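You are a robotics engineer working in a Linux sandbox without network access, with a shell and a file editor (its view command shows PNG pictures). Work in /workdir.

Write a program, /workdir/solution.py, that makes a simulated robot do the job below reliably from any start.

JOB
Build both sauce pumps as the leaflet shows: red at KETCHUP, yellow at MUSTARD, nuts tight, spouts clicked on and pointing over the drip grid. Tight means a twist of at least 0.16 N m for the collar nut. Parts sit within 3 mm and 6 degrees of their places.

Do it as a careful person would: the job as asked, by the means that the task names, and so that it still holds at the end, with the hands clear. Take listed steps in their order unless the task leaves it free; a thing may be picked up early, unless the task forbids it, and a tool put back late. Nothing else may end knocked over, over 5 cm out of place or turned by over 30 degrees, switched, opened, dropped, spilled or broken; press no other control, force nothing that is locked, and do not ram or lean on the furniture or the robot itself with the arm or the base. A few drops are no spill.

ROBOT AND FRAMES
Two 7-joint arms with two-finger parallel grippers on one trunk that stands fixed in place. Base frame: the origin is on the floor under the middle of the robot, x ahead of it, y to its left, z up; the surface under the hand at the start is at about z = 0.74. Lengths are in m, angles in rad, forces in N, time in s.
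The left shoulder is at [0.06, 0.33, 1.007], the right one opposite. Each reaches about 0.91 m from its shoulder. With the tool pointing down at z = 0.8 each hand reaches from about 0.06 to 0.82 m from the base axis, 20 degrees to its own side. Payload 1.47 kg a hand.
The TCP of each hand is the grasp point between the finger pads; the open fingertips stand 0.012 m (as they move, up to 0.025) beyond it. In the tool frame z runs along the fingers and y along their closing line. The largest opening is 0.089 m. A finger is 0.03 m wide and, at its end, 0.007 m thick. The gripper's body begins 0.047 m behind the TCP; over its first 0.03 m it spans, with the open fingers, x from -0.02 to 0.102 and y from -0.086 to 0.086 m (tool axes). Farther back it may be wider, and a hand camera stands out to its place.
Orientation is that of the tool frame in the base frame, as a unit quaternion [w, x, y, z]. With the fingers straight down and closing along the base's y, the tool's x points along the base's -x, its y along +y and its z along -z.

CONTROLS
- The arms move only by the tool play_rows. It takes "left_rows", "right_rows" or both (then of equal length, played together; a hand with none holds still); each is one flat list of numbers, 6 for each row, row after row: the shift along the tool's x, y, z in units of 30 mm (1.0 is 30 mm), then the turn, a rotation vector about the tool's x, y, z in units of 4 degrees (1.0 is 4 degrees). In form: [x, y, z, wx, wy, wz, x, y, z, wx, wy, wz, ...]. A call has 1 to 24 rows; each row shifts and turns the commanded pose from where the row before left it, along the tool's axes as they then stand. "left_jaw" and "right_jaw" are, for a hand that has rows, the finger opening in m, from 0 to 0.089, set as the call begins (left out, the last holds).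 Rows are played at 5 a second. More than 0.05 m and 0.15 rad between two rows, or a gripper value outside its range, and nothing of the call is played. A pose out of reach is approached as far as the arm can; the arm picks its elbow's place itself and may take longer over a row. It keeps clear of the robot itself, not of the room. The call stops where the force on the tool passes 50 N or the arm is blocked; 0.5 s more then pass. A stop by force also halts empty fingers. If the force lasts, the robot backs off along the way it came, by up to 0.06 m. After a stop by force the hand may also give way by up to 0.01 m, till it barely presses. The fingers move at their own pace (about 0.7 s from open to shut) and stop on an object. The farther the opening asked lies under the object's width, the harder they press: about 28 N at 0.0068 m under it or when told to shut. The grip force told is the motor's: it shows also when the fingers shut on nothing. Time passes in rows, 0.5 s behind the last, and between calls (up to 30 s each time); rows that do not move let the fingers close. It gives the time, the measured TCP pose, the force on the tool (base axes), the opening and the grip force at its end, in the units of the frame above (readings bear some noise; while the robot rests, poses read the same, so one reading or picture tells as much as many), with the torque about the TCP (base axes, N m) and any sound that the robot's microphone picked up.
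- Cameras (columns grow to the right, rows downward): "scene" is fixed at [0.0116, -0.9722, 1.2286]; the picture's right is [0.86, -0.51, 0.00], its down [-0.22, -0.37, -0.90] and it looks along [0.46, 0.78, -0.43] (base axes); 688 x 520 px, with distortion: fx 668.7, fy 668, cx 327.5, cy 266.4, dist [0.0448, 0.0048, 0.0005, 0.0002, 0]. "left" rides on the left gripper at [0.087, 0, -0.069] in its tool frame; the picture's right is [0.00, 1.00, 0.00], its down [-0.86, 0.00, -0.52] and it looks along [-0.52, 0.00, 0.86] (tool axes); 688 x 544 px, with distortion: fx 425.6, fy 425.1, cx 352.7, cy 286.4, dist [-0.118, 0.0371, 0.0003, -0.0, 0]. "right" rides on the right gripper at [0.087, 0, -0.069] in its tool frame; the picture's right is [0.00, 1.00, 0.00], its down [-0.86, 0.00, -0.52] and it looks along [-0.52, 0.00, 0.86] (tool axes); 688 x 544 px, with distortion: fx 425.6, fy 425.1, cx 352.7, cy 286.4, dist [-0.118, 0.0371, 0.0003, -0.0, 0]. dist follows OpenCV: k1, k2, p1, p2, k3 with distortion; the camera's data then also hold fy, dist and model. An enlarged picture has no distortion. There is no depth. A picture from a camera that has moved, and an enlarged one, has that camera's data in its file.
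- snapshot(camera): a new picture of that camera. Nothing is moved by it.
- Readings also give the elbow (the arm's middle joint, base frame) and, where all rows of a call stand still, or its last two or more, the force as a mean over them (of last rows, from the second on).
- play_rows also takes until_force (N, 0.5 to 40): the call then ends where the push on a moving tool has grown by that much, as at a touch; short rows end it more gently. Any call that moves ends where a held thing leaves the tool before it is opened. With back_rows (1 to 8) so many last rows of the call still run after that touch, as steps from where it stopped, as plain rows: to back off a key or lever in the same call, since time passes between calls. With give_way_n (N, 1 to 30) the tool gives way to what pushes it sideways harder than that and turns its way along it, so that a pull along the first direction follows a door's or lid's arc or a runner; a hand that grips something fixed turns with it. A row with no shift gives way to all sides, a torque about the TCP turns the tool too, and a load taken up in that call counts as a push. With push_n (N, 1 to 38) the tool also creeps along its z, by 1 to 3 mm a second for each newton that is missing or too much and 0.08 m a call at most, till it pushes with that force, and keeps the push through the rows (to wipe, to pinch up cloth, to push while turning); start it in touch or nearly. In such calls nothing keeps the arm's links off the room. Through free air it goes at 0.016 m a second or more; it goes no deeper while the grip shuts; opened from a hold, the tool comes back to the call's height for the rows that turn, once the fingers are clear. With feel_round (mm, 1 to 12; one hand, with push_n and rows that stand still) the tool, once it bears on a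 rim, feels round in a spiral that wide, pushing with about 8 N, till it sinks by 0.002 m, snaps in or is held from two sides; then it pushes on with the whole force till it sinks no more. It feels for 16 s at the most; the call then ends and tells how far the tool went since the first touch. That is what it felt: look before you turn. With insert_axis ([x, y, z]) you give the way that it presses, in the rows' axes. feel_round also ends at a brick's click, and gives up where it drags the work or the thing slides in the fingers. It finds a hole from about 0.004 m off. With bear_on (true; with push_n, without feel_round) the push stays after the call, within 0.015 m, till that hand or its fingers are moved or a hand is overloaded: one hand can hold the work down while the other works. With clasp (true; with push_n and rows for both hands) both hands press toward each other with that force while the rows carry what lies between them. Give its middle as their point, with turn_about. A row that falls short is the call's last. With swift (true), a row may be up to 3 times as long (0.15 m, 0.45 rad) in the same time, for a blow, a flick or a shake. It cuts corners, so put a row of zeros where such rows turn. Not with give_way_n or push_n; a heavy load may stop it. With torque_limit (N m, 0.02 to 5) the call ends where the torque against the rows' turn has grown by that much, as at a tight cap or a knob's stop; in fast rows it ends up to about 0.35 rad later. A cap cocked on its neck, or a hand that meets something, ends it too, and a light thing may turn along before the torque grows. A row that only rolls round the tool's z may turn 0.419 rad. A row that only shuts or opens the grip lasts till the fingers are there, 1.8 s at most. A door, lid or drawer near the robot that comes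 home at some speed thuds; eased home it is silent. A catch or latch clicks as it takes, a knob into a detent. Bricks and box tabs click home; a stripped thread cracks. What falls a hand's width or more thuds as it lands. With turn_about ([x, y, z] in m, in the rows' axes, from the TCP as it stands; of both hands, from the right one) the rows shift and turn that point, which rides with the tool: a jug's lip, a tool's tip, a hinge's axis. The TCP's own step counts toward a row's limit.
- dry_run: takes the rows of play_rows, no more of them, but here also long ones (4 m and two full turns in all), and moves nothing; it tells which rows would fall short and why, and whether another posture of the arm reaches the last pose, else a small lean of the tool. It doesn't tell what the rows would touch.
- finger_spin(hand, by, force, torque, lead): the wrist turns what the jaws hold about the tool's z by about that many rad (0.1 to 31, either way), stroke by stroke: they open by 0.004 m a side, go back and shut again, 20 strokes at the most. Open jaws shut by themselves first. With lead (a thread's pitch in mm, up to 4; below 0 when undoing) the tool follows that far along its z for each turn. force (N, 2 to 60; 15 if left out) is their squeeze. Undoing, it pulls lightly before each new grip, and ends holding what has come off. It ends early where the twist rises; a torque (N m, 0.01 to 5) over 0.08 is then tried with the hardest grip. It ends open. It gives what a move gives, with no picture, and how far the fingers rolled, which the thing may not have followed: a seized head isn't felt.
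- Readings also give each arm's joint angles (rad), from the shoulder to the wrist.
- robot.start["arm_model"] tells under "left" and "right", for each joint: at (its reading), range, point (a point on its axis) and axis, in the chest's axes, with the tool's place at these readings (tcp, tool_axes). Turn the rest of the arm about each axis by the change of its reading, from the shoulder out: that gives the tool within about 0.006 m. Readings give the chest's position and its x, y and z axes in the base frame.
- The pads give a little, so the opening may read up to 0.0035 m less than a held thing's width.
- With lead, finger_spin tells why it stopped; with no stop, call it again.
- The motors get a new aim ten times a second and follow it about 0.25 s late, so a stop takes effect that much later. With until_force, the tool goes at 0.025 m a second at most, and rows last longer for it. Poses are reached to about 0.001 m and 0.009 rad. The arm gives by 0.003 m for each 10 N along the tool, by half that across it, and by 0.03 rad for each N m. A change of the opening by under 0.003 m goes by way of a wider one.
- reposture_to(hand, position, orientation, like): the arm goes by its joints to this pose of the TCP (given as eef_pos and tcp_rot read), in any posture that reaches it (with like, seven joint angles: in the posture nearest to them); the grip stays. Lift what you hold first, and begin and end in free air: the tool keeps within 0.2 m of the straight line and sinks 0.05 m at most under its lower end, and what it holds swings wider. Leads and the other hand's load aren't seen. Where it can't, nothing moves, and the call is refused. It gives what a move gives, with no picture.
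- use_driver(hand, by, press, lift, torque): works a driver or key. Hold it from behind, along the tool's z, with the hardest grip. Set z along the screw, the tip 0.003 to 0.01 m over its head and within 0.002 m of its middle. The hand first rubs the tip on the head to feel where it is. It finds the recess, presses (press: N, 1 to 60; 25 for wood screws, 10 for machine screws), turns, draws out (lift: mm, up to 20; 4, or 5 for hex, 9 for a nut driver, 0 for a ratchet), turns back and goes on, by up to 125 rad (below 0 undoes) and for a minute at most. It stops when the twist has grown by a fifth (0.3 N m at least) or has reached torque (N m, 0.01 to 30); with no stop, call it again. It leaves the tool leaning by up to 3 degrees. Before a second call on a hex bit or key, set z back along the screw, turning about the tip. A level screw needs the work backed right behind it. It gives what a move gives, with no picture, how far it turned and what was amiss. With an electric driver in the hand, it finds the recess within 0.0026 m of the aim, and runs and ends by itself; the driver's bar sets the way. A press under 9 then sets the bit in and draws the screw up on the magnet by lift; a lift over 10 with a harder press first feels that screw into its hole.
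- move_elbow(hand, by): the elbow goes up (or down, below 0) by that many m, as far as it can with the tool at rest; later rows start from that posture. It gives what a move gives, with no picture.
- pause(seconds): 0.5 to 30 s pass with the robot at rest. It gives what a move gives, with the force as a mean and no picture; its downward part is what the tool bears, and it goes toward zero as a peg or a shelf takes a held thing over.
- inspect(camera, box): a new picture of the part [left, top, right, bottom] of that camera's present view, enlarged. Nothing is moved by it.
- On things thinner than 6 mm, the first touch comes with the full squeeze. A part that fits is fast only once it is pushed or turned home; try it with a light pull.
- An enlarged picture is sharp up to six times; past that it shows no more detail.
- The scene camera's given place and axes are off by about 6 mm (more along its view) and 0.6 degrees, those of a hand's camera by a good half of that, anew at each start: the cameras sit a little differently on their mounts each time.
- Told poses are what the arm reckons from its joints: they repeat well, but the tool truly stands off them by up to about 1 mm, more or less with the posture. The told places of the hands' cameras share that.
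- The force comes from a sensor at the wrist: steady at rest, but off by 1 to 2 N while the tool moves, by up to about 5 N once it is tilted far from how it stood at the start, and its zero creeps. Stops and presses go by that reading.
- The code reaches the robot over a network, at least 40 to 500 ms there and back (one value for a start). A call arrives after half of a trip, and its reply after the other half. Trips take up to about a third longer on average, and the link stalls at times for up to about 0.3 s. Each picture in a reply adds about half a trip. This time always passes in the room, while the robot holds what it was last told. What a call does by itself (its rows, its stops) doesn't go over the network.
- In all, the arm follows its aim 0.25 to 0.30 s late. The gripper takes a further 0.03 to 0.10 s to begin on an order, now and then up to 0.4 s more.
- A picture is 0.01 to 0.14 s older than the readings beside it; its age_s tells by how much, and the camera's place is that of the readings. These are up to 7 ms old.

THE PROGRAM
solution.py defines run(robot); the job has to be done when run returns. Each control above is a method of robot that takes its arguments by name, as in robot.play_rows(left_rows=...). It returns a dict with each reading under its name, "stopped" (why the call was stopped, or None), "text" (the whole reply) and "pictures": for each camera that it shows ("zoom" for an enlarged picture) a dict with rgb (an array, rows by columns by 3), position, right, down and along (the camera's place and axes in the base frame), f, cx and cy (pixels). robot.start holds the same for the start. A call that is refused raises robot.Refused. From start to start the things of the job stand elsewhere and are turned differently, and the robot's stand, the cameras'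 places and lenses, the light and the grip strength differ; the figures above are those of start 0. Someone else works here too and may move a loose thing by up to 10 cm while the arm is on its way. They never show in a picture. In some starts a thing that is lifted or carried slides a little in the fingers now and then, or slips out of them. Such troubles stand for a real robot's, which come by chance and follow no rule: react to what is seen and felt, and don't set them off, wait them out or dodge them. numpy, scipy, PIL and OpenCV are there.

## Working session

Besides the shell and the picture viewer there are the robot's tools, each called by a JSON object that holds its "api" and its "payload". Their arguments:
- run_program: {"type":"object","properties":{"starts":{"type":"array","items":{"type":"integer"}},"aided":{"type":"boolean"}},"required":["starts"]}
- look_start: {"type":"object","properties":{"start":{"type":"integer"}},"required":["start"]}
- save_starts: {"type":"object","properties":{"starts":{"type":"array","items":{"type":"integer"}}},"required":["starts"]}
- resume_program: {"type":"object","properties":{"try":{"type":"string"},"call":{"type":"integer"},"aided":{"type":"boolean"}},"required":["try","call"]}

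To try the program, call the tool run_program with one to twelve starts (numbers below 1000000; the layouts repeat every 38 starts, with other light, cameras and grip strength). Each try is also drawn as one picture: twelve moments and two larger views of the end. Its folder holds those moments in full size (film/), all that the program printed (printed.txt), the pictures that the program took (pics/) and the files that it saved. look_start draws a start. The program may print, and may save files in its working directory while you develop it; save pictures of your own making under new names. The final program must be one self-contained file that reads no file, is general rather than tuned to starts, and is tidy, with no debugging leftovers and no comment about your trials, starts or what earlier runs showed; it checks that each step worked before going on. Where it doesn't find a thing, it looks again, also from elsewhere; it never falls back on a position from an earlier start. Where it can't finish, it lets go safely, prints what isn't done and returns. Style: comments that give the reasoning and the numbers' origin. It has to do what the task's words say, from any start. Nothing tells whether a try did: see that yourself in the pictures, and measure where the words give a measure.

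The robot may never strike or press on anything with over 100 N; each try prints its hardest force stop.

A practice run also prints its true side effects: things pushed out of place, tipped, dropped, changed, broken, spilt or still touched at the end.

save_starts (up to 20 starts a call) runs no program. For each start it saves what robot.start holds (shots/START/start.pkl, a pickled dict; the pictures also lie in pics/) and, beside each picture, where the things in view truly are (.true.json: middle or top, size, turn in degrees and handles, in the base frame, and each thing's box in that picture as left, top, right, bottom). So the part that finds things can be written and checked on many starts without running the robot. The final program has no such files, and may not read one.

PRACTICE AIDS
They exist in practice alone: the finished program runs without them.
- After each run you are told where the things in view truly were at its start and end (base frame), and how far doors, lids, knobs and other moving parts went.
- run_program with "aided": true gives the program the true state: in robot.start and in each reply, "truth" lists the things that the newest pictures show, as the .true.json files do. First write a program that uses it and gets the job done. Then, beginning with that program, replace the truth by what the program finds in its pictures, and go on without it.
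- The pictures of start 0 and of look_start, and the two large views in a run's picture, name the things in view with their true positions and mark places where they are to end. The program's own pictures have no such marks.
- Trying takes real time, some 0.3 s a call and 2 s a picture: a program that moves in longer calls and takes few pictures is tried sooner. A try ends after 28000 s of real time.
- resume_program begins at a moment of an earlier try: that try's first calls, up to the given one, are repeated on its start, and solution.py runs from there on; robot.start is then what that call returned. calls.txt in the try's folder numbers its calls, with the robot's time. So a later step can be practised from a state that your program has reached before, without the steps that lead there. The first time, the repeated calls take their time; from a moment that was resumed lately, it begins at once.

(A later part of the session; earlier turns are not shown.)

```bash
cd /workdir; d=$(ls -d runs/030*); echo $d; grep -v '^    c' $d/log.txt | grep -v 'measure\|ROUTE\|STEP' | cut -c1-150
```

```text
runs/030_start4
  held cylinder c312 share 0.82/0.74 foot [-0.1 -0.   0.4] grip [-0.2  0.5  0.4] turn [ 0.3  0.1 -0. ] fit TRUTH [0.8 0.4 0.7] y-119 t0 dead TRUTH [0.
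  held cylinder c320 share 0.88/0.89 foot [ 0.4 -0.   0.3] grip [0.3 0.  0.3] turn [ 0.   0.1 -0. ] fit TRUTH [ 0.2 -0.2  0.8] y-118 t0 dead TRUTH [ 0
  above [678.1 -97.7 876.5 y15.5 t0.1] TRUTH [ 0.8 -0.3 -0.2] y-118 t0
noise [ 0.5 -0.2 -0.7] [0.03 0.07 0.  ]
noise [ 0.4 -0.2 -0.7] [0.04 0.07 0.  ]
noise [ 0.4 -0.1 -0.7] [0.02 0.06 0.  ]
noise [ 0.2 -0.1 -0.8] [0.01 0.03 0.  ]
XX cylinder [-1.9894 -0.9394  0.    ]
  caught 26.2 [-0.5 -0.3] [0.  0.1 2.8] [  4. -12.]
  caught 26.2 [-1.1  0.5] [0.1 0.  2.7] [-8. -7.]
  caught 25.9 [-0.6  1.2] [0.2 0.1 3.2] [-20.  -7.]
  caught 21.9 [0.4 2.1] [-0.2 -0.2  3. ] [12. 11.]
  caught 22.0 [0.3 1.2] [ 0.  -0.3  3.2] [-3. 24.]
  caught 22.0 [ 0.2 -0.2] [0.  0.2 3.3] [  3. -23.]
  caught 21.9 [0.1 1.3] [ 0.3 -0.2  3.4] [-25.  13.]
  depth left -1.4 after 7 [0.5 0.6]
XX cylinder [2.0511 0.7957 0.    ]
  caught 26.1 [-0.3 -0.3] [-0.2 -0.1  2.8] [16.  4.]
  caught 22.0 [-0.9 -0.5] [-0.2 -0.2  3.3] [14.  5.]
  caught 22.2 [-2.  -0.7] [-0.3  0.   3.3] [24. -3.]
  caught 21.9 [-3. -0.] [-0.5  0.   3.3] [34. -9.]
  caught 22.1 [-3.6 -0.6] [ 0.1 -0.1  3. ] [-7.  1.]
  depth left -2.1 after 5 [-2.6 -0.5]
XX cylinder [1.1717 1.862  0.    ]
  caught 25.9 [-0.2  0.9] [-0.2 -0.1  2.8] [20. -3.]
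  caught 26.0 [-0.6  0.4] [ 0.  -0.3  3.3] [ 3. 20.]
  caught 22.2 [-0.3 -0.6] [ 0.  -0.2  3. ] [ 3. 12.]
  caught 22.1 [-1.  -1.2] [ 0.  -0.3  2.9] [-3. 20.]
  caught 21.9 [-0.4 -1.9] [0.2 0.1 2.9] [-15. -28.]
  caught 22.1 [-0.3 -1.5] [-0.2 -0.2  3. ] [18.  5.]
  depth left -2.0 after 6 [-1.  -1.3]
XX cylinder [2.061  0.7696 0.    ]
  caught 22.2 [-0.2  0.2] [-0.8  0.7  3. ] [33. -6.]
  caught 22.2 [-1.4  0.6] [-0.4 -0.1  3.1] [36.  1.]
  caught 21.7 [-2.3  0.2] [0.4 0.2 3. ] [-26. -22.]
  caught 22.0 [-1.5  1.2] [ 0.  -0.3  2.8] [ 0. 20.]
  caught 22.2 [-1.8 -0.5] [ 0.  -0.1  0. ] [-inf  inf]
  caught 22.1 [-1.2 -1. ] [0.2 0.  3.2] [-14.  -9.]
  caught 21.9 [-0.7 -0.5] [-0.2  0.1  3.1] [ 15. -17.]
  caught 22.0 [-1.1 -0.1] [ 0.  -0.4  3.3] [ 3. 21.]
  caught 22.1 [-1.6 -0.3] [0.  0.2 2.8] [ -8. -20.]
  caught 22.0 [-0.8  0.5] [-0.4 -0.1  3.2] [34. -2.]
XX last cylinder [-1.264   1.8007  0.    ]
  caught 87.9 [-0.4 -0.1] [ 0.4 -0.3  3. ] [-34.  19.]
  depth left 0.2 after 1 [ 0.5 -0.6]
  seat True [-0.7 -1.   0. ] well [-0.5 -0.1] 0.0
  bore c470 glint 0.86 disc 0.85 mottling 0.92
  above [678.2 -99.0 896.3 y15.6 t0.2] TRUTH [ 0.8 -1.  -0.3] y37 t0
XX last ball [-0.  0.  0.]
  depth left -0.2 after 0 [-0.2 -0.4]
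  bore c493 glint 10.94 disc 3.27 mottling 0.08
  above [678.3 -98.1 896.2 y15.6 t0.1] TRUTH [-0.4 -0.9  0.8] y-53 t0
XX spring [ 1.9419 -1.034   0.    ]
  caught 25.9 [-0.1 -0.1] [0.2 0.  2.7] [-1.  0.]
  caught 25.7 [ 0.5 -0.4] [0.  0.1 2.4] [ 13. -15.]
  caught 25.8 [-0.2  0.3] [-0.2  0.2  2.7] [ 23. -15.]
  caught 25.9 [-0.7  0.4] [ 0.3 -0.1  2.5] [-7.  3.]
  caught 25.8 [0.4 0.1] [0.1 0.3 2.8] [  1. -24.]
  caught 26.0 [-0.1  1.3] [0.2 0.2 2.5] [ -5. -17.]
  caught 26.0 [0.4 2.2] [0.4 0.1 2.4] [-19. -15.]
  caught 25.7 [0.8 2.8] [-0.1 -0.4  2.3] [16. 28.]
  caught 26.0 [0.9 1.8] [-0.2  0.   2.6] [ 24. -11.]
  caught 25.7 [-0.1  2.5] [ 0.1 -0.3  2.3] [ 2. 25.]
XX spring [-2.116   0.6021  0.    ]
  caught 25.9 [-0.2 -0.5] [0.2 0.  2.5] [-13.  -8.]
  caught 25.7 [0.7 0.3] [0.5 0.1 2.8] [-36.  -9.]
  depth left -0.3 after 2 [1.8 0.3]
XX last spring [-1.6747 -1.4266  0.    ]
  caught 32.4 [-0.2  0.1] [0.3 0.1 2.7] [-18. -10.]
  caught 32.4 [1.2 0. ] [0.2 0.1 2.4] [-13.  -7.]
  caught 32.4 [1.7 0.6] [0.3 0.  2.5] [-11. -16.]
  caught 32.3 [2.1 1.2] [0.2 0.2 2.5] [ -5. -25.]
  depth left -0.4 after 4 [2.2 1.8]
  bore c585 glint 3.99 disc 1.18 mottling 0.58
  held red plunger c595 share 0.31/0.31 foot [ 0.   0.1 -0.3] grip [ 0.3  0.5 -0.1] turn [ 0.3 -0.2  0. ] fit TRUTH [ 0.4  0.6 -0.2] y-90 t0 dead TRUT
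  held red plunger c605 share 0.88/0.83 foot [ 2.9  0.3 -3.9] grip [ 3.8  0.1 -3.4] turn [-0.2 -0.6 -0. ] fit TRUTH [-0.7 -1.  -5. ] y-119 t0 dead TRU
  above [677.6 -97.2 897.1 y15.6 t0.0] TRUTH [-0.6 -0.8 -5.1] y-119 t1
XX plunger [2.1592 0.4218 0.    ]
  caught 30.8 [0.4 0.1] [0.2 0.1 2.7] [ -7. -16.]
  caught 30.8 [1.5 1.3] [ 0.1 -0.2  3.1] [-10.   6.]
  caught 30.8 [1.8 1. ] [-0.2  0.2  2.8] [ 15. -19.]
  caught 30.8 [2.  1.4] [-0.1 -0.1  2.7] [12.  3.]
  caught 30.8 [1.6 1. ] [-0.1 -0.5  2.7] [19. 33.]
  caught 30.7 [0.8 0.9] [ 0.4 -0.1  2.6] [-27.  11.]
  caught 30.8 [2.5 0.4] [-0.3 -0.1  2.5] [41.  7.]
  caught 31.0 [2.  0.5] [0.1 0.3 3.2] [-13. -26.]
  caught 30.8 [2.2 0.9] [-0.1  0.1  2.6] [ 20. -16.]
  caught 31.1 [1.7 1.8] [0.4 0.  2.7] [-30.  -1.]
XX plunger [ 1.1727 -1.8614  0.    ]
  caught 30.8 [0.5 0.1] [0.  0.2 3.3] [ -9. -22.]
  caught 30.9 [1.2 0.7] [0.1 0.  2.8] [-4. -1.]
  caught 30.8 [2.6 0.8] [0.  0.  2.5] [13. -9.]
  caught 30.7 [1.6 1.5] [-0.1 -0.1  2.6] [16.  7.]
  caught 30.8 [1.5 1.4] [ 0.4 -0.1  2.8] [-29.  10.]
  caught 31.0 [2.8 1.2] [-0.1  0.2  2.7] [ 15. -19.]
  caught 30.7 [2.2 1.8] [0.1 0.2 2.6] [ -4. -20.]
  caught 30.8 [3.2 2.7] [0.  0.  2.7] [11. -4.]
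  caught 30.9 [1.8 2.9] [ 0.2 -0.3  2.7] [-11.  26.]
  caught 30.9 [2.3 2.4] [0.3 0.  3.1] [-30.  -7.]
XX last plunger [-1.7836 -1.2879  0.    ]
  caught 56.0 [0.6 0. ] [0.4 0.3 3.2] [-35. -23.]
  caught 4.9 [2.3 1.1] [0.8 0.6 3.2] [-20. -20.]
  caught 5.1 [2.7 1.1] [0.3 0.  3. ] [-27.   3.]
  caught 5.0 [3.9 1.1] [ 0.2 -0.1  2.9] [3. 3.]
  caught 4.8 [3.7 0.9] [ 0.  -0.2  3. ] [-3. 13.]
  caught 4.8 [4.5 0.5] [ 0.2 -0.2  2.9] [-4. -7.]
  caught 4.9 [4.9 1.1] [0.6 0.  3.2] [-13.   9.]
  caught 4.9 [5.9 1. ] [ 0.5 -0.1  3.1] [-14.  -1.]
  caught 5.0 [6.1 1. ] [ 0.8 -0.2  3.2] [-32.  -4.]
  caught 4.9 [7.3 1.1] [0.7 0.2 3. ] [  2. -11.]
  held red plunger c743 share 0.85/0.97 foot [-4.2  0.6  3.9] grip [-3.9  0.   4.1] turn [-0.4 -0.2  0. ] fit TRUTH [ 0.7 -0.6 -0. ] y-119 t1 dead TRU
  above [680.7 -99.1 897.1 y15.3 t0.3] TRUTH [ 1.1 -0.  -0.1] y-119 t0
XX plunger [-1.4791  1.6286  0.    ]
  caught 25.3 [0.  0.3] [ 0.1 -0.4  2.7] [-6. 38.]
  depth left -1.0 after 1 [ 1.  -0.4]
XX plunger [ 1.5883 -1.5223  0.    ]
  caught 25.6 [1.3 0.4] [0.1 0.3 2.8] [ -2. -22.]
  caught 25.7 [1.3 0.6] [ 0.  -0.1  2.7] [6. 4.]
  caught 25.5 [1.1 0.5] [-0.2 -0.1  2.6] [30. 12.]
  caught 25.6 [0.5 0.6] [ 0.2 -0.3  2.6] [-6. 24.]
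  caught 25.5 [ 1.1 -0.2] [ 0.2 -0.2  3.2] [-12.  10.]
  caught 25.6 [ 2.2 -0.7] [0.1 0.1 2.8] [  9. -11.]
  caught 25.5 [1.5 0.2] [0.2 0.4 2.8] [ -6. -33.]
  caught 25.5 [2.7 0.7] [-0.2 -0.1  2.8] [20. 11.]
  caught 25.6 [2.  0.4] [ 0.1 -0.2  2.8] [-2. 18.]
  caught 25.6 [ 1.7 -0.2] [ 0.2 -0.1  2.8] [-9. 15.]
XX last plunger [-1.1529  1.8737  0.    ]
  depth left -0.4 after 0 [ 0.8 -0.3]
  seat False [0. 0. 0.] well [ 2.8 -0.7] 0.0
  seat True [-0.9  1.7  0. ] well [1.9 1. ] 0.0
  held nut c822 share 0.99/0.99 foot [-0.7  0.   0.6] grip [-0.6  0.   0.6] turn [ 0.2 -0.1 -0. ] fit  dead 
  held nut c831 share 0.65/0.98 foot [-0.8  0.6 -0.2] grip [-0.8  0.6 -0.2] turn [-0.1  0.   0. ] fit  dead 
  above [679.9 -97.8 945.5 y15.7 t0.0] 
XX nut [-2.1988 -0.0724  0.    ]
  caught 11.6 [ 0.5 -0.1] [0.1 0.1 2.5] [ -5. -13.]
  caught 11.6 [-0.4 -0.5] [0.  0.2 2.6] [12. -2.]
  caught 11.5 [ 0.5 -1. ] [0.3 0.4 2.8] [-10.  -7.]
  caught 11.6 [ 0.  -1.4] [0.1 0.3 2.9] [  6. -10.]
  caught 11.6 [ 0.6 -2.1] [ 0.  -0.2  2.8] [4. 5.]
  caught 11.7 [ 1.4 -1.3] [-0.2  0.   2.5] [6. 8.]
  caught 11.8 [ 1.7 -0.8] [0.1 0.  2.3] [-10.   9.]
  caught 11.8 [ 1.1 -0. ] [0.  0.  2.6] [8. 4.]
  depth left -8.7 after 8 [1.6 0.4]
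XX nut [1.3006 1.7744 0.    ]
  depth left -8.7 after 0 [-1.1 -0.1]
XX last nut [-2.0885  0.6916  0.    ]
  caught 34.1 [-0.8 -0.1] [0.  0.1 2.7] [15. -1.]
  caught 34.0 [-0.2  0.3] [0.3 0.1 2.6] [-22.  -1.]
  caught 34.1 [-0.7  0.1] [0.  0.1 2.4] [  4. -14.]
  caught 34.1 [-0.6 -1.1] [-0.1 -0.2  2.9] [11. 16.]
  caught 34.1 [ 0.1 -0.3] [ 0.1 -0.2  2.8] [3. 9.]
  caught 34.1 [-0.3  0.7] [0.3 0.2 2.6] [-15. -10.]
  caught 34.2 [-0.5  0.2] [-0.2  0.   2.7] [20. -4.]
  caught 34.3 [-0.2  0.3] [ 0.  -0.1  2.5] [4. 1.]
  caught 33.9 [0.9 0.4] [ 0.1 -0.4  2.6] [-9. 19.]
  caught 34.2 [0.4 1.1] [-0.1  0.   2.9] [8. 3.]
  held nut c924 share 0.96/0.97 foot [-0.4  0.9  0.1] grip [-0.4  0.9  0.1] turn [-0.1  0.1 -0. ] fit  dead 
  above [679.9 -98.4 946.1 y15.6 t0.2] 
XX nut [0.3214 2.1764 0.    ]
  depth left -8.7 after 0 [-0.6 -0.2]
XX nut [-0.577  2.123  0.   ]
  depth left -9.1 after 0 [-0.9 -1. ]
XX last nut [ 1.1314 -1.8868  0.    ]
  caught 34.0 [-0.8 -0.5] [0.2 0.4 2.3] [ -2. -13.]
  caught 34.1 [-0.9 -1.3] [-0.1  0.1  2.8] [-3. -5.]
  caught 34.2 [-1.4 -1.8] [-0.1  0.1  2.7] [19.  3.]
  caught 34.1 [-0.1 -1.8] [-0.1 -0.1  2.5] [-11.   9.]
  caught 34.1 [-1.1 -1.1] [0.  0.1 2.6] [-15.  -5.]
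  caught 34.0 [-1.9 -1.2] [-0.1  0.   3. ] [8. 7.]
  caught 34.1 [-1.6 -1. ] [ 0.3 -0.1  2.8] [-14.  19.]
  caught 34.1 [-1.5 -0.6] [ 0.  -0.2  2.7] [ 0. 17.]
  caught 34.1 [-2.1  0.7] [0.2 0.1 2.7] [-6. 10.]
  caught 34.1 [-1.9  1.2] [ 0.  -0.2  2.6] [-4. 14.]
  held nut c985 share 0.77/0.99 foot [-0.8  0.8  0. ] grip [-0.8  0.7  0. ] turn [-0.2  0.1  0. ] fit  dead 
  above [680.9 -97.8 946.2 y15.7 t0.2] 
XX nut [-0.8406  2.0331  0.    ]
  caught 11.5 [-0.2  0.2] [-0.1  0.2  2.6] [ 16. -17.]
  depth left -8.2 after 1 [ 0.2 -0.9]
XX nut [-2.129  -0.5544  0.    ]
  caught 11.3 [-0.2 -0.2] [-0.3  0.   2.5] [27. -8.]
  caught 11.5 [ 1.  -0.6] [0.  0.2 2.5] [-8. -2.]
  caught 11.5 [ 0.  -0.8] [-0.2  0.   2.6] [29.  4.]
  caught 11.4 [ 0.2 -0.4] [0.1 0.1 2.6] [-1. -1.]
  caught 11.8 [-0.2 -1. ] [0.1 0.1 2.4] [ 7. 11.]
  caught 11.5 [ 0.5 -0.6] [0.2 0.  2.8] [-5.  7.]
  caught 11.6 [0.  0.1] [-0.1 -0.1  2.8] [ 4. 12.]
  caught 11.6 [0.6 0.2] [-0.1  0.1  2.6] [ 5. -9.]
  caught 11.5 [ 1.1 -0.3] [-0.3  0.   2.7] [18.  4.]
  caught 11.7 [ 1.1 -0.2] [-0.1  0.3  3.1] [10. -6.]
XX last nut [1.8378 1.2093 0.    ]
  depth left -0.8 after 0 [-0.4 -0.6]
  seat True [-0.3 -0.8 -0. ] well [ 2.1 -0. ] 0.0
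  held ring c1061 share 0.77/0.75 foot [-0.3  0.3  0.5] grip [-0.4  0.2  0.4] turn [-0.5  0.5 -0. ] fit TRUTH [-0.3 -1.   0.5] y127 t0 dead TRUTH [-0.
  held ring c1069 share 0.86/0.88 foot [-0.2  0.  -0.8] grip [ 0.1  0.1 -0.4] turn [ 0.3 -1.7  0. ] fit TRUTH [ 0.6 -1.2 -0.4] y173 t0 dead TRUTH [ 0.
  above [681.4 -98.8 946.2 y15.5 t0.0] TRUTH [ 0.6 -1.2 -0.2] y173 t0
XX ring [1.9825 0.9538 0.    ]
  caught 24.7 [0.  0.1] [-0.3  0.4 -0.1] [-392.  927.]
  caught 25.8 [ 0.5 -0.5] [-0.3 -0.3  2.6] [10. 20.]
  caught 25.9 [ 1.  -0.1] [ 0.  -0.1  2.3] [3. 6.]
  caught 26.0 [1.3 0.2] [0.  0.  2.4] [-10. -12.]
  caught 26.0 [0.7 0.3] [-0.3 -0.1  2.5] [ 7. -2.]
  caught 26.1 [1.5 0. ] [ 0.4 -0.2  2.8] [-27.   7.]
  caught 26.2 [ 0.7 -0.2] [ 0.3 -0.1  2.6] [-16.   6.]
  caught 24.2 [-0.4  0.5] [-0.1 -0.5 -0.1] [-229. -757.]
  caught 26.0 [0.  0.7] [ 0.4 -0.1  2.6] [-40.  -6.]
  caught 25.9 [-0.8  1.3] [0.1 0.1 2.3] [ -7. -14.]
XX ring [ 0.7774 -2.0581  0.    ]
  caught 26.0 [-0.1 -0. ] [-0.2  0.   2.7] [-2. 12.]
  caught 25.9 [-0.2  0.4] [0.  0.  2.4] [-5. -3.]
  caught 25.9 [-0.9  0.4] [0.2 0.  2.4] [-8.  5.]
  caught 25.9 [-1.3  0.5] [0.  0.  1.9] [8. 6.]
  caught 25.7 [-1.3  0.8] [ 0.1 -0.3  2.6] [-10.  27.]
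  depth left -2.1 after 5 [-1.5  2.2]
XX last ring [-1.7554 -1.3261  0.    ]
  caught 43.4 [0.1 0.7] [0.3 0.1 2.6] [-1. -1.]
  caught 43.3 [0.1 0.5] [-0.1  0.1  2.2] [ 18. -10.]
  caught 43.3 [ 0.7 -0.3] [ 0.3 -0.5  2.6] [-16.  30.]
  caught 43.6 [0.3 0.5] [ 0.3 -0.5  2.7] [-19.  21.]
  caught 43.3 [-0.3  1.4] [ 0.2 -0.3  2.4] [-16.  13.]
  caught 43.5 [-0.6  1.1] [-0.1 -0.1  2.4] [13.  2.]
  caught 43.5 [-0.1  1.6] [-0.2  0.   2.6] [13. -3.]
  caught 5.8 [1.3 1.4] [0.5 0.4 2.4] [  9. -13.]
  caught 5.4 [1.6 0.6] [ 0.3 -0.1  2.4] [24. 10.]
  caught 5.5 [2.3 1.2] [0.7 0.2 2.4] [-19.  -6.]
  held ring c1185 share 0.92/0.93 foot [-0.1 -0.1 -1.1] grip [ 0.3 -0.  -0.5] turn [ 0.2 -2.7  0. ] fit TRUTH [ 0.  -0.4 -0.8] y174 t0 dead TRUTH [-0.
  above [680.0 -98.3 944.8 y15.5 t0.3] TRUTH [ 0.  -0.7 -0.8] y174 t2
XX ring [-0.7903  2.0531  0.    ]
  depth left 0.1 after 0 [ 0.3 -0.3]
XX ring [0.9495 1.9846 0.    ]
  caught 27.0 [ 1.1 -0.1] [-0.5  0.   2.3] [30. -4.]
  caught 27.0 [2.1 0.5] [-0.3 -0.2  2.7] [2. 6.]
  caught 27.1 [2.4 0.8] [-0.1  0.   2.4] [-13.  -8.]
  caught 27.3 [2.1 0.5] [ 0.  -0.2  2.8] [-9.  6.]
  caught 27.0 [1.2 0.9] [-0.3  0.1  2.7] [ -2. -19.]
  caught 27.2 [1.9 0.6] [0.  0.1 2.5] [-14. -17.]
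  caught 27.0 [ 1.2 -0.3] [-0.2  0.2  2.6] [  4. -17.]
  caught 27.0 [ 1.5 -1.3] [-0.3 -0.4  2.7] [-2. 23.]
  caught 27.1 [ 1.6 -0.2] [0.2 0.  2.5] [-12.   0.]
  caught 27.1 [0.9 0.3] [-0.2 -0.1  2.5] [-4. -2.]
XX last ring [1.924  1.0669 0.    ]
  caught 43.6 [ 0.  -0.3] [-0.8 -0.1  1.9] [15.  2.]
  caught 44.6 [1.2 0.2] [ 0.1 -0.1  2.5] [-15.   2.]
  caught 44.6 [ 1.1 -0.1] [-0.1  0.   2.6] [-12.  -4.]
  caught 6.6 [0.4 0.6] [ 0.1 -0.1  2.5] [-15.  14.]
  caught 6.6 [0.  0.3] [0.2 0.1 2.8] [-0.  3.]
  caught 6.8 [-0.2  1.2] [0.2 0.1 2.4] [-9. -5.]
  caught 6.6 [-0.1  1.3] [0.1 0.  2.8] [-6.  4.]
  caught 6.7 [-0.9  1.4] [-0.1  0.6  2.8] [10. -6.]
  caught 6.7 [-0.3  1.4] [ 0.1 -0.1  2.4] [-12.   6.]
  caught 6.6 [-0.7  1.6] [ 0.3 -0.1  2.8] [-26.   1.]
  held ring c1282 share 0.84/0.88 foot [-0.   0.2 -0.4] grip [ 0.   0.2 -0.4] turn [ 0.1 -0.2 -0. ] fit TRUTH [-0.2 -0.9 -0.7] y175 t1 dead TRUTH [-0.
  above [680.7 -97.0 946.1 y15.5 t0.4] TRUTH [ 0.3 -0.9 -1.1] y175 t2
XX ring [-1.9606 -0.9981  0.    ]
  caught 26.6 [0.3 0.4] [0.  0.3 2.1] [ 12. -14.]
  caught 26.9 [ 1.1 -0. ] [-0.1  0.1  2.5] [ 3. -5.]
  caught 26.9 [ 1.7 -0.5] [0.4 0.  2.5] [-31.   0.]
  caught 26.8 [ 1.1 -0.5] [-0.2 -0.1  2.5] [0. 6.]
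  caught 26.9 [ 1.7 -0. ] [-0.1 -0.1  2.4] [ 3. 10.]
  depth left -0.8 after 5 [1.9 0.9]
XX ring [1.5152 1.595  0.    ]
  caught 26.9 [0.3 0.8] [-0.5  0.2  2.6] [  8. -21.]
  caught 27.1 [0.6 0.1] [0.  0.3 2.6] [-17. -22.]
  caught 27.0 [ 0.6 -0.9] [-0.1  0.3  2.6] [  3. -19.]
  caught 27.0 [ 0.7 -1.6] [-0.2  0.1  2.6] [-7. -8.]
  caught 26.8 [ 0.4 -2.4] [ 0.  -0.1  2.1] [-3. 11.]
  caught 25.9 [ 0.3 -1.4] [-1.   0.1  1.8] [14. 10.]
  caught 27.1 [ 1.2 -0.3] [-0.3 -0.3  2.5] [2. 8.]
  caught 27.0 [1.7 0.4] [-0.1  0.2  2.4] [ -5. -19.]
  caught 27.0 [ 1.7 -0.4] [ 0.1 -0.2  2.3] [-12.  12.]
  caught 27.1 [0.6 0.1] [0.  0.2 2.8] [-5. -9.]
XX last ring [-0.7502 -2.0682  0.    ]
  caught 44.4 [0.1 0. ] [-0.5 -0.3  2.4] [17. 21.]
  caught 44.2 [-0.1  0.1] [0.  0.3 2.2] [ 7. -4.]
  caught 44.4 [1.3 0.3] [ 0.  -0.1  2.6] [-13.   2.]
  caught 44.4 [1.1 0.4] [ 0.1 -0.1  2.2] [-31.  11.]
  caught 44.4 [0.2 0.4] [ 0.  -0.1  2.5] [ 2. 18.]
  caught 44.3 [0.8 1.2] [0.1 0.3 2.5] [-15. -15.]
  caught 6.4 [0.4 1.2] [0.2 0.3 2.5] [-4. -7.]
  caught 6.7 [0.5 0.2] [ 0.7 -0.4  2.4] [-15.   1.]
  caught 6.7 [0.3 0.7] [0.5 0.2 2.4] [-21.  -6.]
  caught 6.7 [-1.1  0.3] [ 0.5 -0.1  2.6] [-23.   5.]
SETBACK the ring does not go in
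  held ring c1397 share 0.89/0.92 foot [-0.5  0.   0. ] grip [-0.4  0.   0.1] turn [ 0.  -0.6  0. ] fit TRUTH [ 0.3 -0.2 -1. ] y-168 t1 dead TRUTH [-0
  held ring c1411 share 0.76/0.81 foot [-0.3  0.3  0.5] grip [-0.4  0.3  0.5] turn [ 0.   1.2 -0. ] fit TRUTH [ 0.9 -0.7  0.5] y-168 t0 dead TRUTH [ 0
  held ring c1420 share 0.99/0.99 foot [ 0.3 -0.1 -0. ] grip [ 0.3 -0.1 -0. ] turn [ 0.  -0.1  0. ] fit TRUTH [ 0.1 -1.1  0.5] y178 t0 dead TRUTH [ 0.
  above [680.3 -99.2 946.3 y15.5 t0.0] TRUTH [ 0.7 -0.8 -0.3] y178 t0
XX ring [ 1.4579 -1.6476  0.    ]
  caught 26.2 [0.1 0. ] [-0.2  0.   2.5] [ 3. -8.]
  caught 25.9 [ 0.6 -0.8] [-0.4  0.   2.6] [21.  0.]
  caught 25.9 [ 0.9 -1.1] [0.1 0.1 2.4] [ 4. 12.]
  caught 25.9 [1.6 0.3] [0.1 0.  2.8] [-18.  -3.]
  caught 26.1 [ 0.9 -0.1] [-0.1  0.1  2.6] [ 6. -5.]
  caught 26.1 [ 1.5 -0.5] [0.1 0.1 2.6] [-4.  7.]
  caught 26.0 [1.3 0.4] [0.  0.1 2.6] [-7. -8.]
  caught 26.0 [ 0.3 -0.3] [-0.2  0.   2.9] [ 3. -3.]
  caught 26.0 [ 0.6 -0.9] [-0.1  0.1  2.7] [6. 3.]
  caught 26.0 [ 1.3 -0.4] [0.2 0.  2.6] [-24.   0.]
XX ring [-0.8998 -2.0076  0.    ]
  caught 25.8 [ 0.4 -0.1] [ 0.2 -0.1  2.5] [-13.  13.]
  caught 25.9 [-0.4  0.5] [-0.1  0.4  2.4] [ 10. -21.]
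  caught 26.0 [ 0.2 -0.2] [-0.2  0.3  2.5] [ 11. -11.]
  caught 26.0 [ 0.7 -1.1] [0.  0.2 2.3] [-12.  -6.]
  caught 26.0 [-0.1 -1.6] [0.  0.  2.9] [-6.  4.]
  caught 26.2 [-0.4 -0.6] [ 0.1 -0.1  2.6] [-4. 13.]
  caught 26.0 [-1.2 -0.1] [-0.1 -0.2  2.4] [ 6. 19.]
  caught 25.8 [-0.7  0.4] [-0.3  0.2  2.4] [ 25. -10.]
  caught 26.1 [ 0.3 -0.2] [0.1 0.  2.7] [-11.   4.]
  caught 26.1 [-0.3  0.6] [0.1 0.3 2.5] [ -8. -19.]
XX last ring [2.1791 0.3024 0.    ]
  caught 42.2 [-0.9  0.1] [-0.4 -0.3  0.1] [211. 383.]
  caught 43.5 [0.4 0.9] [-0.3  0.   2.6] [ 4. -7.]
  caught 43.5 [ 0.9 -0.2] [-0.1 -0.1  2.5] [-10.  -3.]
  caught 43.7 [-0.3 -0. ] [-0.1  0.2  2.6] [ -9. -21.]
  caught 43.6 [-0.6 -1.2] [ 0.2 -0.1  2.4] [-10.  22.]
  caught 43.5 [-0.8 -0.4] [0.2 0.  2.6] [-16.   8.]
  caught 5.8 [-1.8  0.2] [0.2 0.2 2.7] [-1. -9.]
  caught 5.7 [-1.7 -0.5] [ 0.2 -0.2  2.3] [3. 7.]
  caught 5.5 [-1.5 -0.3] [0.  0.1 2.5] [ 9. -5.]
  caught 5.7 [-0.8 -0.2] [0.3 0.2 2.5] [ -6. -22.]
  held ring c1554 share 0.95/0.95 foot [ 0.2 -0.2 -0. ] grip [ 0.2 -0.2 -0. ] turn [-0.1 -0.1  0. ] fit TRUTH [ 0.9 -1.1 -0.2] y179 t0 dead TRUTH [ 1.
  above [681.0 -99.2 945.9 y15.5 t0.0] TRUTH [ 1.  -0.8  0.1] y179 t0
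XX ring [2.116 0.602 0.   ]
  caught 25.9 [ 0.3 -0.1] [-0.1 -0.1  2.6] [-9.  1.]
  caught 25.9 [-0.5  0.6] [ 0.  -0.1  2.5] [-7.  9.]
  caught 25.1 [-0.7  0.4] [-0.2  0.2  0. ] [ inf -inf]
  caught 26.1 [-1.1  0.4] [0.4 0.1 2.5] [-27.  -1.]
  depth left -1.3 after 4 [-1.6  0.2]
XX ring [-1.8657 -1.1659  0.    ]
  caught 26.1 [ 0.8 -0.4] [ 0.1 -0.3  2.6] [-4. 23.]
  depth left -1.8 after 1 [0.1 0.8]
XX last ring [-2.194  -0.1621  0.    ]
  caught 43.5 [-0.6  0.1] [0.2 0.1 2.6] [-17. -12.]
  caught 43.6 [-1. -0.] [ 0.2 -0.3  2.9] [-11.  13.]
  caught 43.4 [-1.2  0.1] [-0.3 -0.2  2.8] [15. 13.]
  caught 43.6 [-0.6  0.7] [ 0.1 -0.1  2.4] [-9.  1.]
  caught 43.4 [-1.8  1.1] [-0.1  0.   2.8] [  2. -10.]
  caught 43.4 [-1.5  0.1] [ 0.  -0.4  2.5] [-3. 21.]
  caught 43.5 [-1.5  1.1] [ 0.  -0.1  2.2] [ 1. -3.]
  caught 43.5 [-1.4  0.2] [-0.4 -0.4  2.7] [24. 23.]
  caught 43.5 [-0.7  0.8] [-0.4  0.1  2.5] [29. -5.]
  caught 43.6 [-0.6  0.8] [-0.3 -0.1  2.6] [20.  5.]
  held ring c1632 share 0.95/0.95 foot [ 0.2 -0.3  0. ] grip [ 0.2 -0.3  0. ] turn [-0.1 -0.   0. ] fit TRUTH [ 0.3 -1.3 -0.2] y179 t0 dead TRUTH [ 0.
  above [680.4 -99.1 945.8 y15.5 t0.0] TRUTH [ 0.6 -0.9  0.2] y179 t0
XX ring [1.9938 0.93   0.    ]
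  caught 26.0 [0.4 0. ] [0.  0.  2.3] [-12.  -4.]
  caught 26.1 [-0.2 -0.4] [-0.3  0.4  2.9] [  7. -28.]
  caught 26.0 [ 0.  -1.1] [ 0.  -0.3  2.6] [-11.  19.]
  caught 25.9 [-0.6 -0.3] [0.2 0.  2.8] [-15.   7.]
  depth left -1.5 after 4 [-1.4  0. ]
XX ring [-0.4867 -2.1455  0.    ]
  caught 26.1 [ 0.  -0.3] [-0.1 -0.2  2.6] [ 6. 14.]
  depth left -1.6 after 1 [0. 1.]
XX last ring [ 2.0919 -0.6811  0.    ]
  caught 43.6 [0.  0.7] [-0.2 -0.3  2.6] [-1. 15.]
  caught 43.4 [0.  1.1] [0.2 0.  2.6] [-13.  -4.]
  caught 43.3 [-0.9  1. ] [0.1 0.  2.9] [-3.  4.]
  caught 5.7 [-1.7  1.7] [0.1 0.1 2.6] [ 8. -8.]
  caught 5.4 [-1.5  1.1] [0.9 0.  2.7] [-8. -7.]
  caught 5.5 [-1.8  1.2] [0.4 0.3 2.4] [-12. -24.]
  caught 5.6 [-1.8  0.1] [ 0.3 -0.1  2.7] [-2.  9.]
  caught 5.6 [-1.8  0.1] [0.1 0.  2.4] [ 8. -4.]
  caught 5.5 [-1.4  0.3] [ 0.1 -0.1  2.6] [-0.  5.]
  caught 5.7 [-1.3  0.8] [0.3 0.2 2.7] [  2. -17.]
SETBACK the ring does not go in
  held ring c1709 share 0.98/0.98 foot [-0.1 -0.   0.1] grip [-0.  -0.1  0.1] turn [-0.1 -0.2  0. ] fit TRUTH [ 0.9 -0.2  0.5] y-166 t0 dead TRUTH [ 0
  held ring c1723 share 0.74/0.74 foot [-0.1  0.1  0.4] grip [-0.2  0.1  0.4] turn [ 0.1  1.  -0. ] fit TRUTH [ 1.2 -0.1  0.4] y-166 t0 dead TRUTH [ 1
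  held ring c1732 share 0.94/0.94 foot [-0.2  0.  -0.4] grip [-0.2  0.  -0.4] turn [-0.   0.1  0. ] fit TRUTH [ 0.8 -0.5 -0.1] y180 t0 dead TRUTH [ 0.
  above [680.9 -99.3 946.3 y15.7 t0.1] TRUTH [ 0.1 -0.7 -0.3] y180 t0
XX ring [-1.172  -1.8619  0.    ]
  caught 25.9 [ 0.1 -0.2] [-0.1 -0.5  2.5] [ 5. 38.]
  depth left -1.4 after 1 [0.3 0.9]
XX ring [-0.544   2.1317  0.    ]
  depth left -1.7 after 0 [-0.4 -0.3]
XX last ring [ 2.0229 -0.8648  0.    ]
  caught 43.3 [-0.2  0.2] [ 0.1 -0.1  2.9] [-8. 22.]
  caught 5.5 [-0.8  1. ] [ 0.  -0.4  2.5] [-0. 24.]
  caught 5.5 [-0.5  1.7] [ 0.  -0.3  2.5] [16. 15.]
  caught 5.6 [-0.3  2.5] [0.8 0.1 2.8] [-8. -1.]
  caught 5.5 [-0.9  2.4] [0.3 0.1 2.5] [ 1. -1.]
  caught 5.7 [-0.5  1.7] [0.7 0.2 2.7] [  8. -13.]
  caught 5.5 [-0.6  1.4] [ 0.6 -0.5  2.3] [1. 2.]
  caught 5.4 [0.  1.3] [-1.   0.7  2.7] [3. 8.]
  caught 5.4 [0.1 2.4] [-2.   0.7  2.5] [  7. -24.]
  caught 5.4 [0.1 1.6] [-1.3  0.6  2.3] [-23.  -7.]
  held ring c1795 share 0.94/0.75 foot [ 0.  0. -0.] grip [ 0.  0. -0.] turn [ 0.  0. -0.] fit TRUTH [ 1.  -0.6  0.3] y180 t0 dead TRUTH [ 1.  -0.7  0
  above [682.4 -99.1 946.0 y15.7 t0.1] TRUTH [ 0.6 -0.9  0. ] y180 t0
XX ring [-2.0044 -0.9069  0.    ]
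  caught 25.9 [ 1.4 -0.2] [-0.1  0.2  2.1] [ -3. -12.]
  caught 25.8 [ 0.9 -1.4] [0.  0.1 2.4] [-4. -1.]
  caught 26.0 [ 0.4 -1.4] [-0.4  0.   2.7] [26. -4.]
  caught 25.9 [ 1.3 -1.7] [0.  0.6 2.5] [-12. -11.]
  caught 26.0 [ 0.5 -2.3] [-0.3 -0.4  2.8] [17. 22.]
  caught 26.0 [ 1.2 -1.5] [0.  0.1 2.4] [-8. -1.]
  caught 25.9 [-0.2 -1.1] [0.2 0.  2.7] [-24.  -4.]
  caught 25.9 [-0.8 -1.5] [ 0.  -0.3  2.4] [-13.  24.]
  caught 25.8 [-1.2 -0.8] [0.1 0.2 2.6] [-1. -2.]
  caught 25.8 [-1.  -1.6] [0.  0.  2.4] [ 4. -0.]
XX ring [-1.9955 -0.9264  0.    ]
  caught 26.0 [-0.4  0. ] [-0.1 -0.2  2.3] [ 1. 15.]
  caught 25.8 [0.  0.9] [-0.2  0.   2.4] [ 6. -4.]
  caught 25.8 [0.4 0.6] [0.  0.  2.3] [-4.  9.]
  caught 26.0 [-0.1  1.2] [ 0.3 -0.1  2.6] [-23.   9.]
  caught 25.8 [-0.5  1.2] [-0.3 -0.1  2.6] [22. -3.]
  caught 25.6 [0.4 1.2] [-0.1 -0.1  2.7] [8. 1.]
  depth left -1.1 after 6 [0.6 1.4]
XX last ring [ 1.1664 -1.8653  0.    ]
  caught 43.4 [-0.2  0.1] [-0.2 -0.2  2.4] [11. 23.]
  caught 43.5 [-0.   0.8] [-0.2 -0.1  2.2] [ 2. 10.]
  caught 5.5 [0.1 2. ] [0.3 0.3 2.6] [-15. -22.]
  caught 5.6 [0.2 1.2] [ 0.2 -0.4  2.5] [6. 8.]
  caught 5.3 [0.1 1.3] [0.2 0.  2.7] [ 2. -4.]
  caught 5.4 [0.2 1.3] [ 0.6 -0.5  2.9] [1. 8.]
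  caught 5.2 [0.3 1.9] [0.2 0.1 2.4] [ -7. -14.]
  caught 5.4 [0.2 1.3] [ 0.4 -0.5  2.5] [-1. 18.]
  caught 5.4 [0.6 1.7] [-0.2  0.   2.3] [15. -9.]
  caught 5.3 [0.4 1.7] [ 0.7 -0.4  2.1] [-14.  15.]
  held ring c1915 share 0.95/0.80 foot [-0.1  0.  -0.1] grip [-0.1  0.  -0.1] turn [ 0. -0. -0.] fit TRUTH [ 0.7 -0.4 -0. ] y-180 t0 dead TRUTH [ 0.7 
  above [682.4 -99.1 946.0 y15.9 t0.2] TRUTH [ 0.7 -0.9  0. ] y-180 t0
XX ring [1.1223 1.8922 0.    ]
  caught 25.9 [0.8 0.2] [ 0.  -0.3  2.6] [-8.  7.]
  caught 25.8 [0.7 0.2] [0.  0.1 2.8] [-0. -8.]
  depth left -1.5 after 2 [ 0.1 -0.5]
XX ring [ 1.8804 -1.142   0.    ]
  caught 25.7 [-0.6  0.5] [-0.1 -0.2  2.5] [ 1. 14.]
  caught 25.6 [-0.3  0.8] [0.2 0.1 2.7] [-13.   3.]
  depth left -1.0 after 2 [-1.   1.4]
XX last ring [ 0.1552 -2.1945  0.    ]
  caught 43.6 [-0.2  0.4] [-0.4  0.1  2.6] [23. -1.]
  caught 43.3 [0.9 0.2] [0.2 0.1 2.7] [-24.  -5.]
  caught 43.3 [0.2 0.1] [0.2 0.4 2.5] [ -6. -12.]
  caught 43.5 [ 0.3 -0.8] [0.1 0.1 2.3] [-14. -10.]
  caught 43.4 [-0.8 -0.9] [-0.4 -0.3  2.4] [13. 28.]
  caught 43.2 [-0.5 -0.3] [-0.2 -0.1  2.7] [13.  8.]
  caught 43.5 [-0.   0.4] [-0.1 -0.3  2.6] [-14.  15.]
  caught 43.2 [-0.3  0.3] [ 0.  -0.1  2.5] [-0. 13.]
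  caught 5.6 [-0.5  1.7] [0.3 0.1 2.8] [-3. -5.]
  caught 5.3 [-0.8  0.8] [ 0.2 -0.3  2.8] [  5. -18.]
SETBACK the ring does not go in
  held ring c1988 share 0.95/0.78 foot [-0.3 -0.1  0. ] grip [-0.3 -0.1  0. ] turn [ 0.1 -0.1 -0. ] fit TRUTH [ 1.3 -0.5  0.1] y-166 t0 dead TRUTH [ 1
END [['grid', 'jar', 'lid', 'cylinder', 'ball', 'spring', 'plunger', 'nut', 'tight nut']] cpu 35
```

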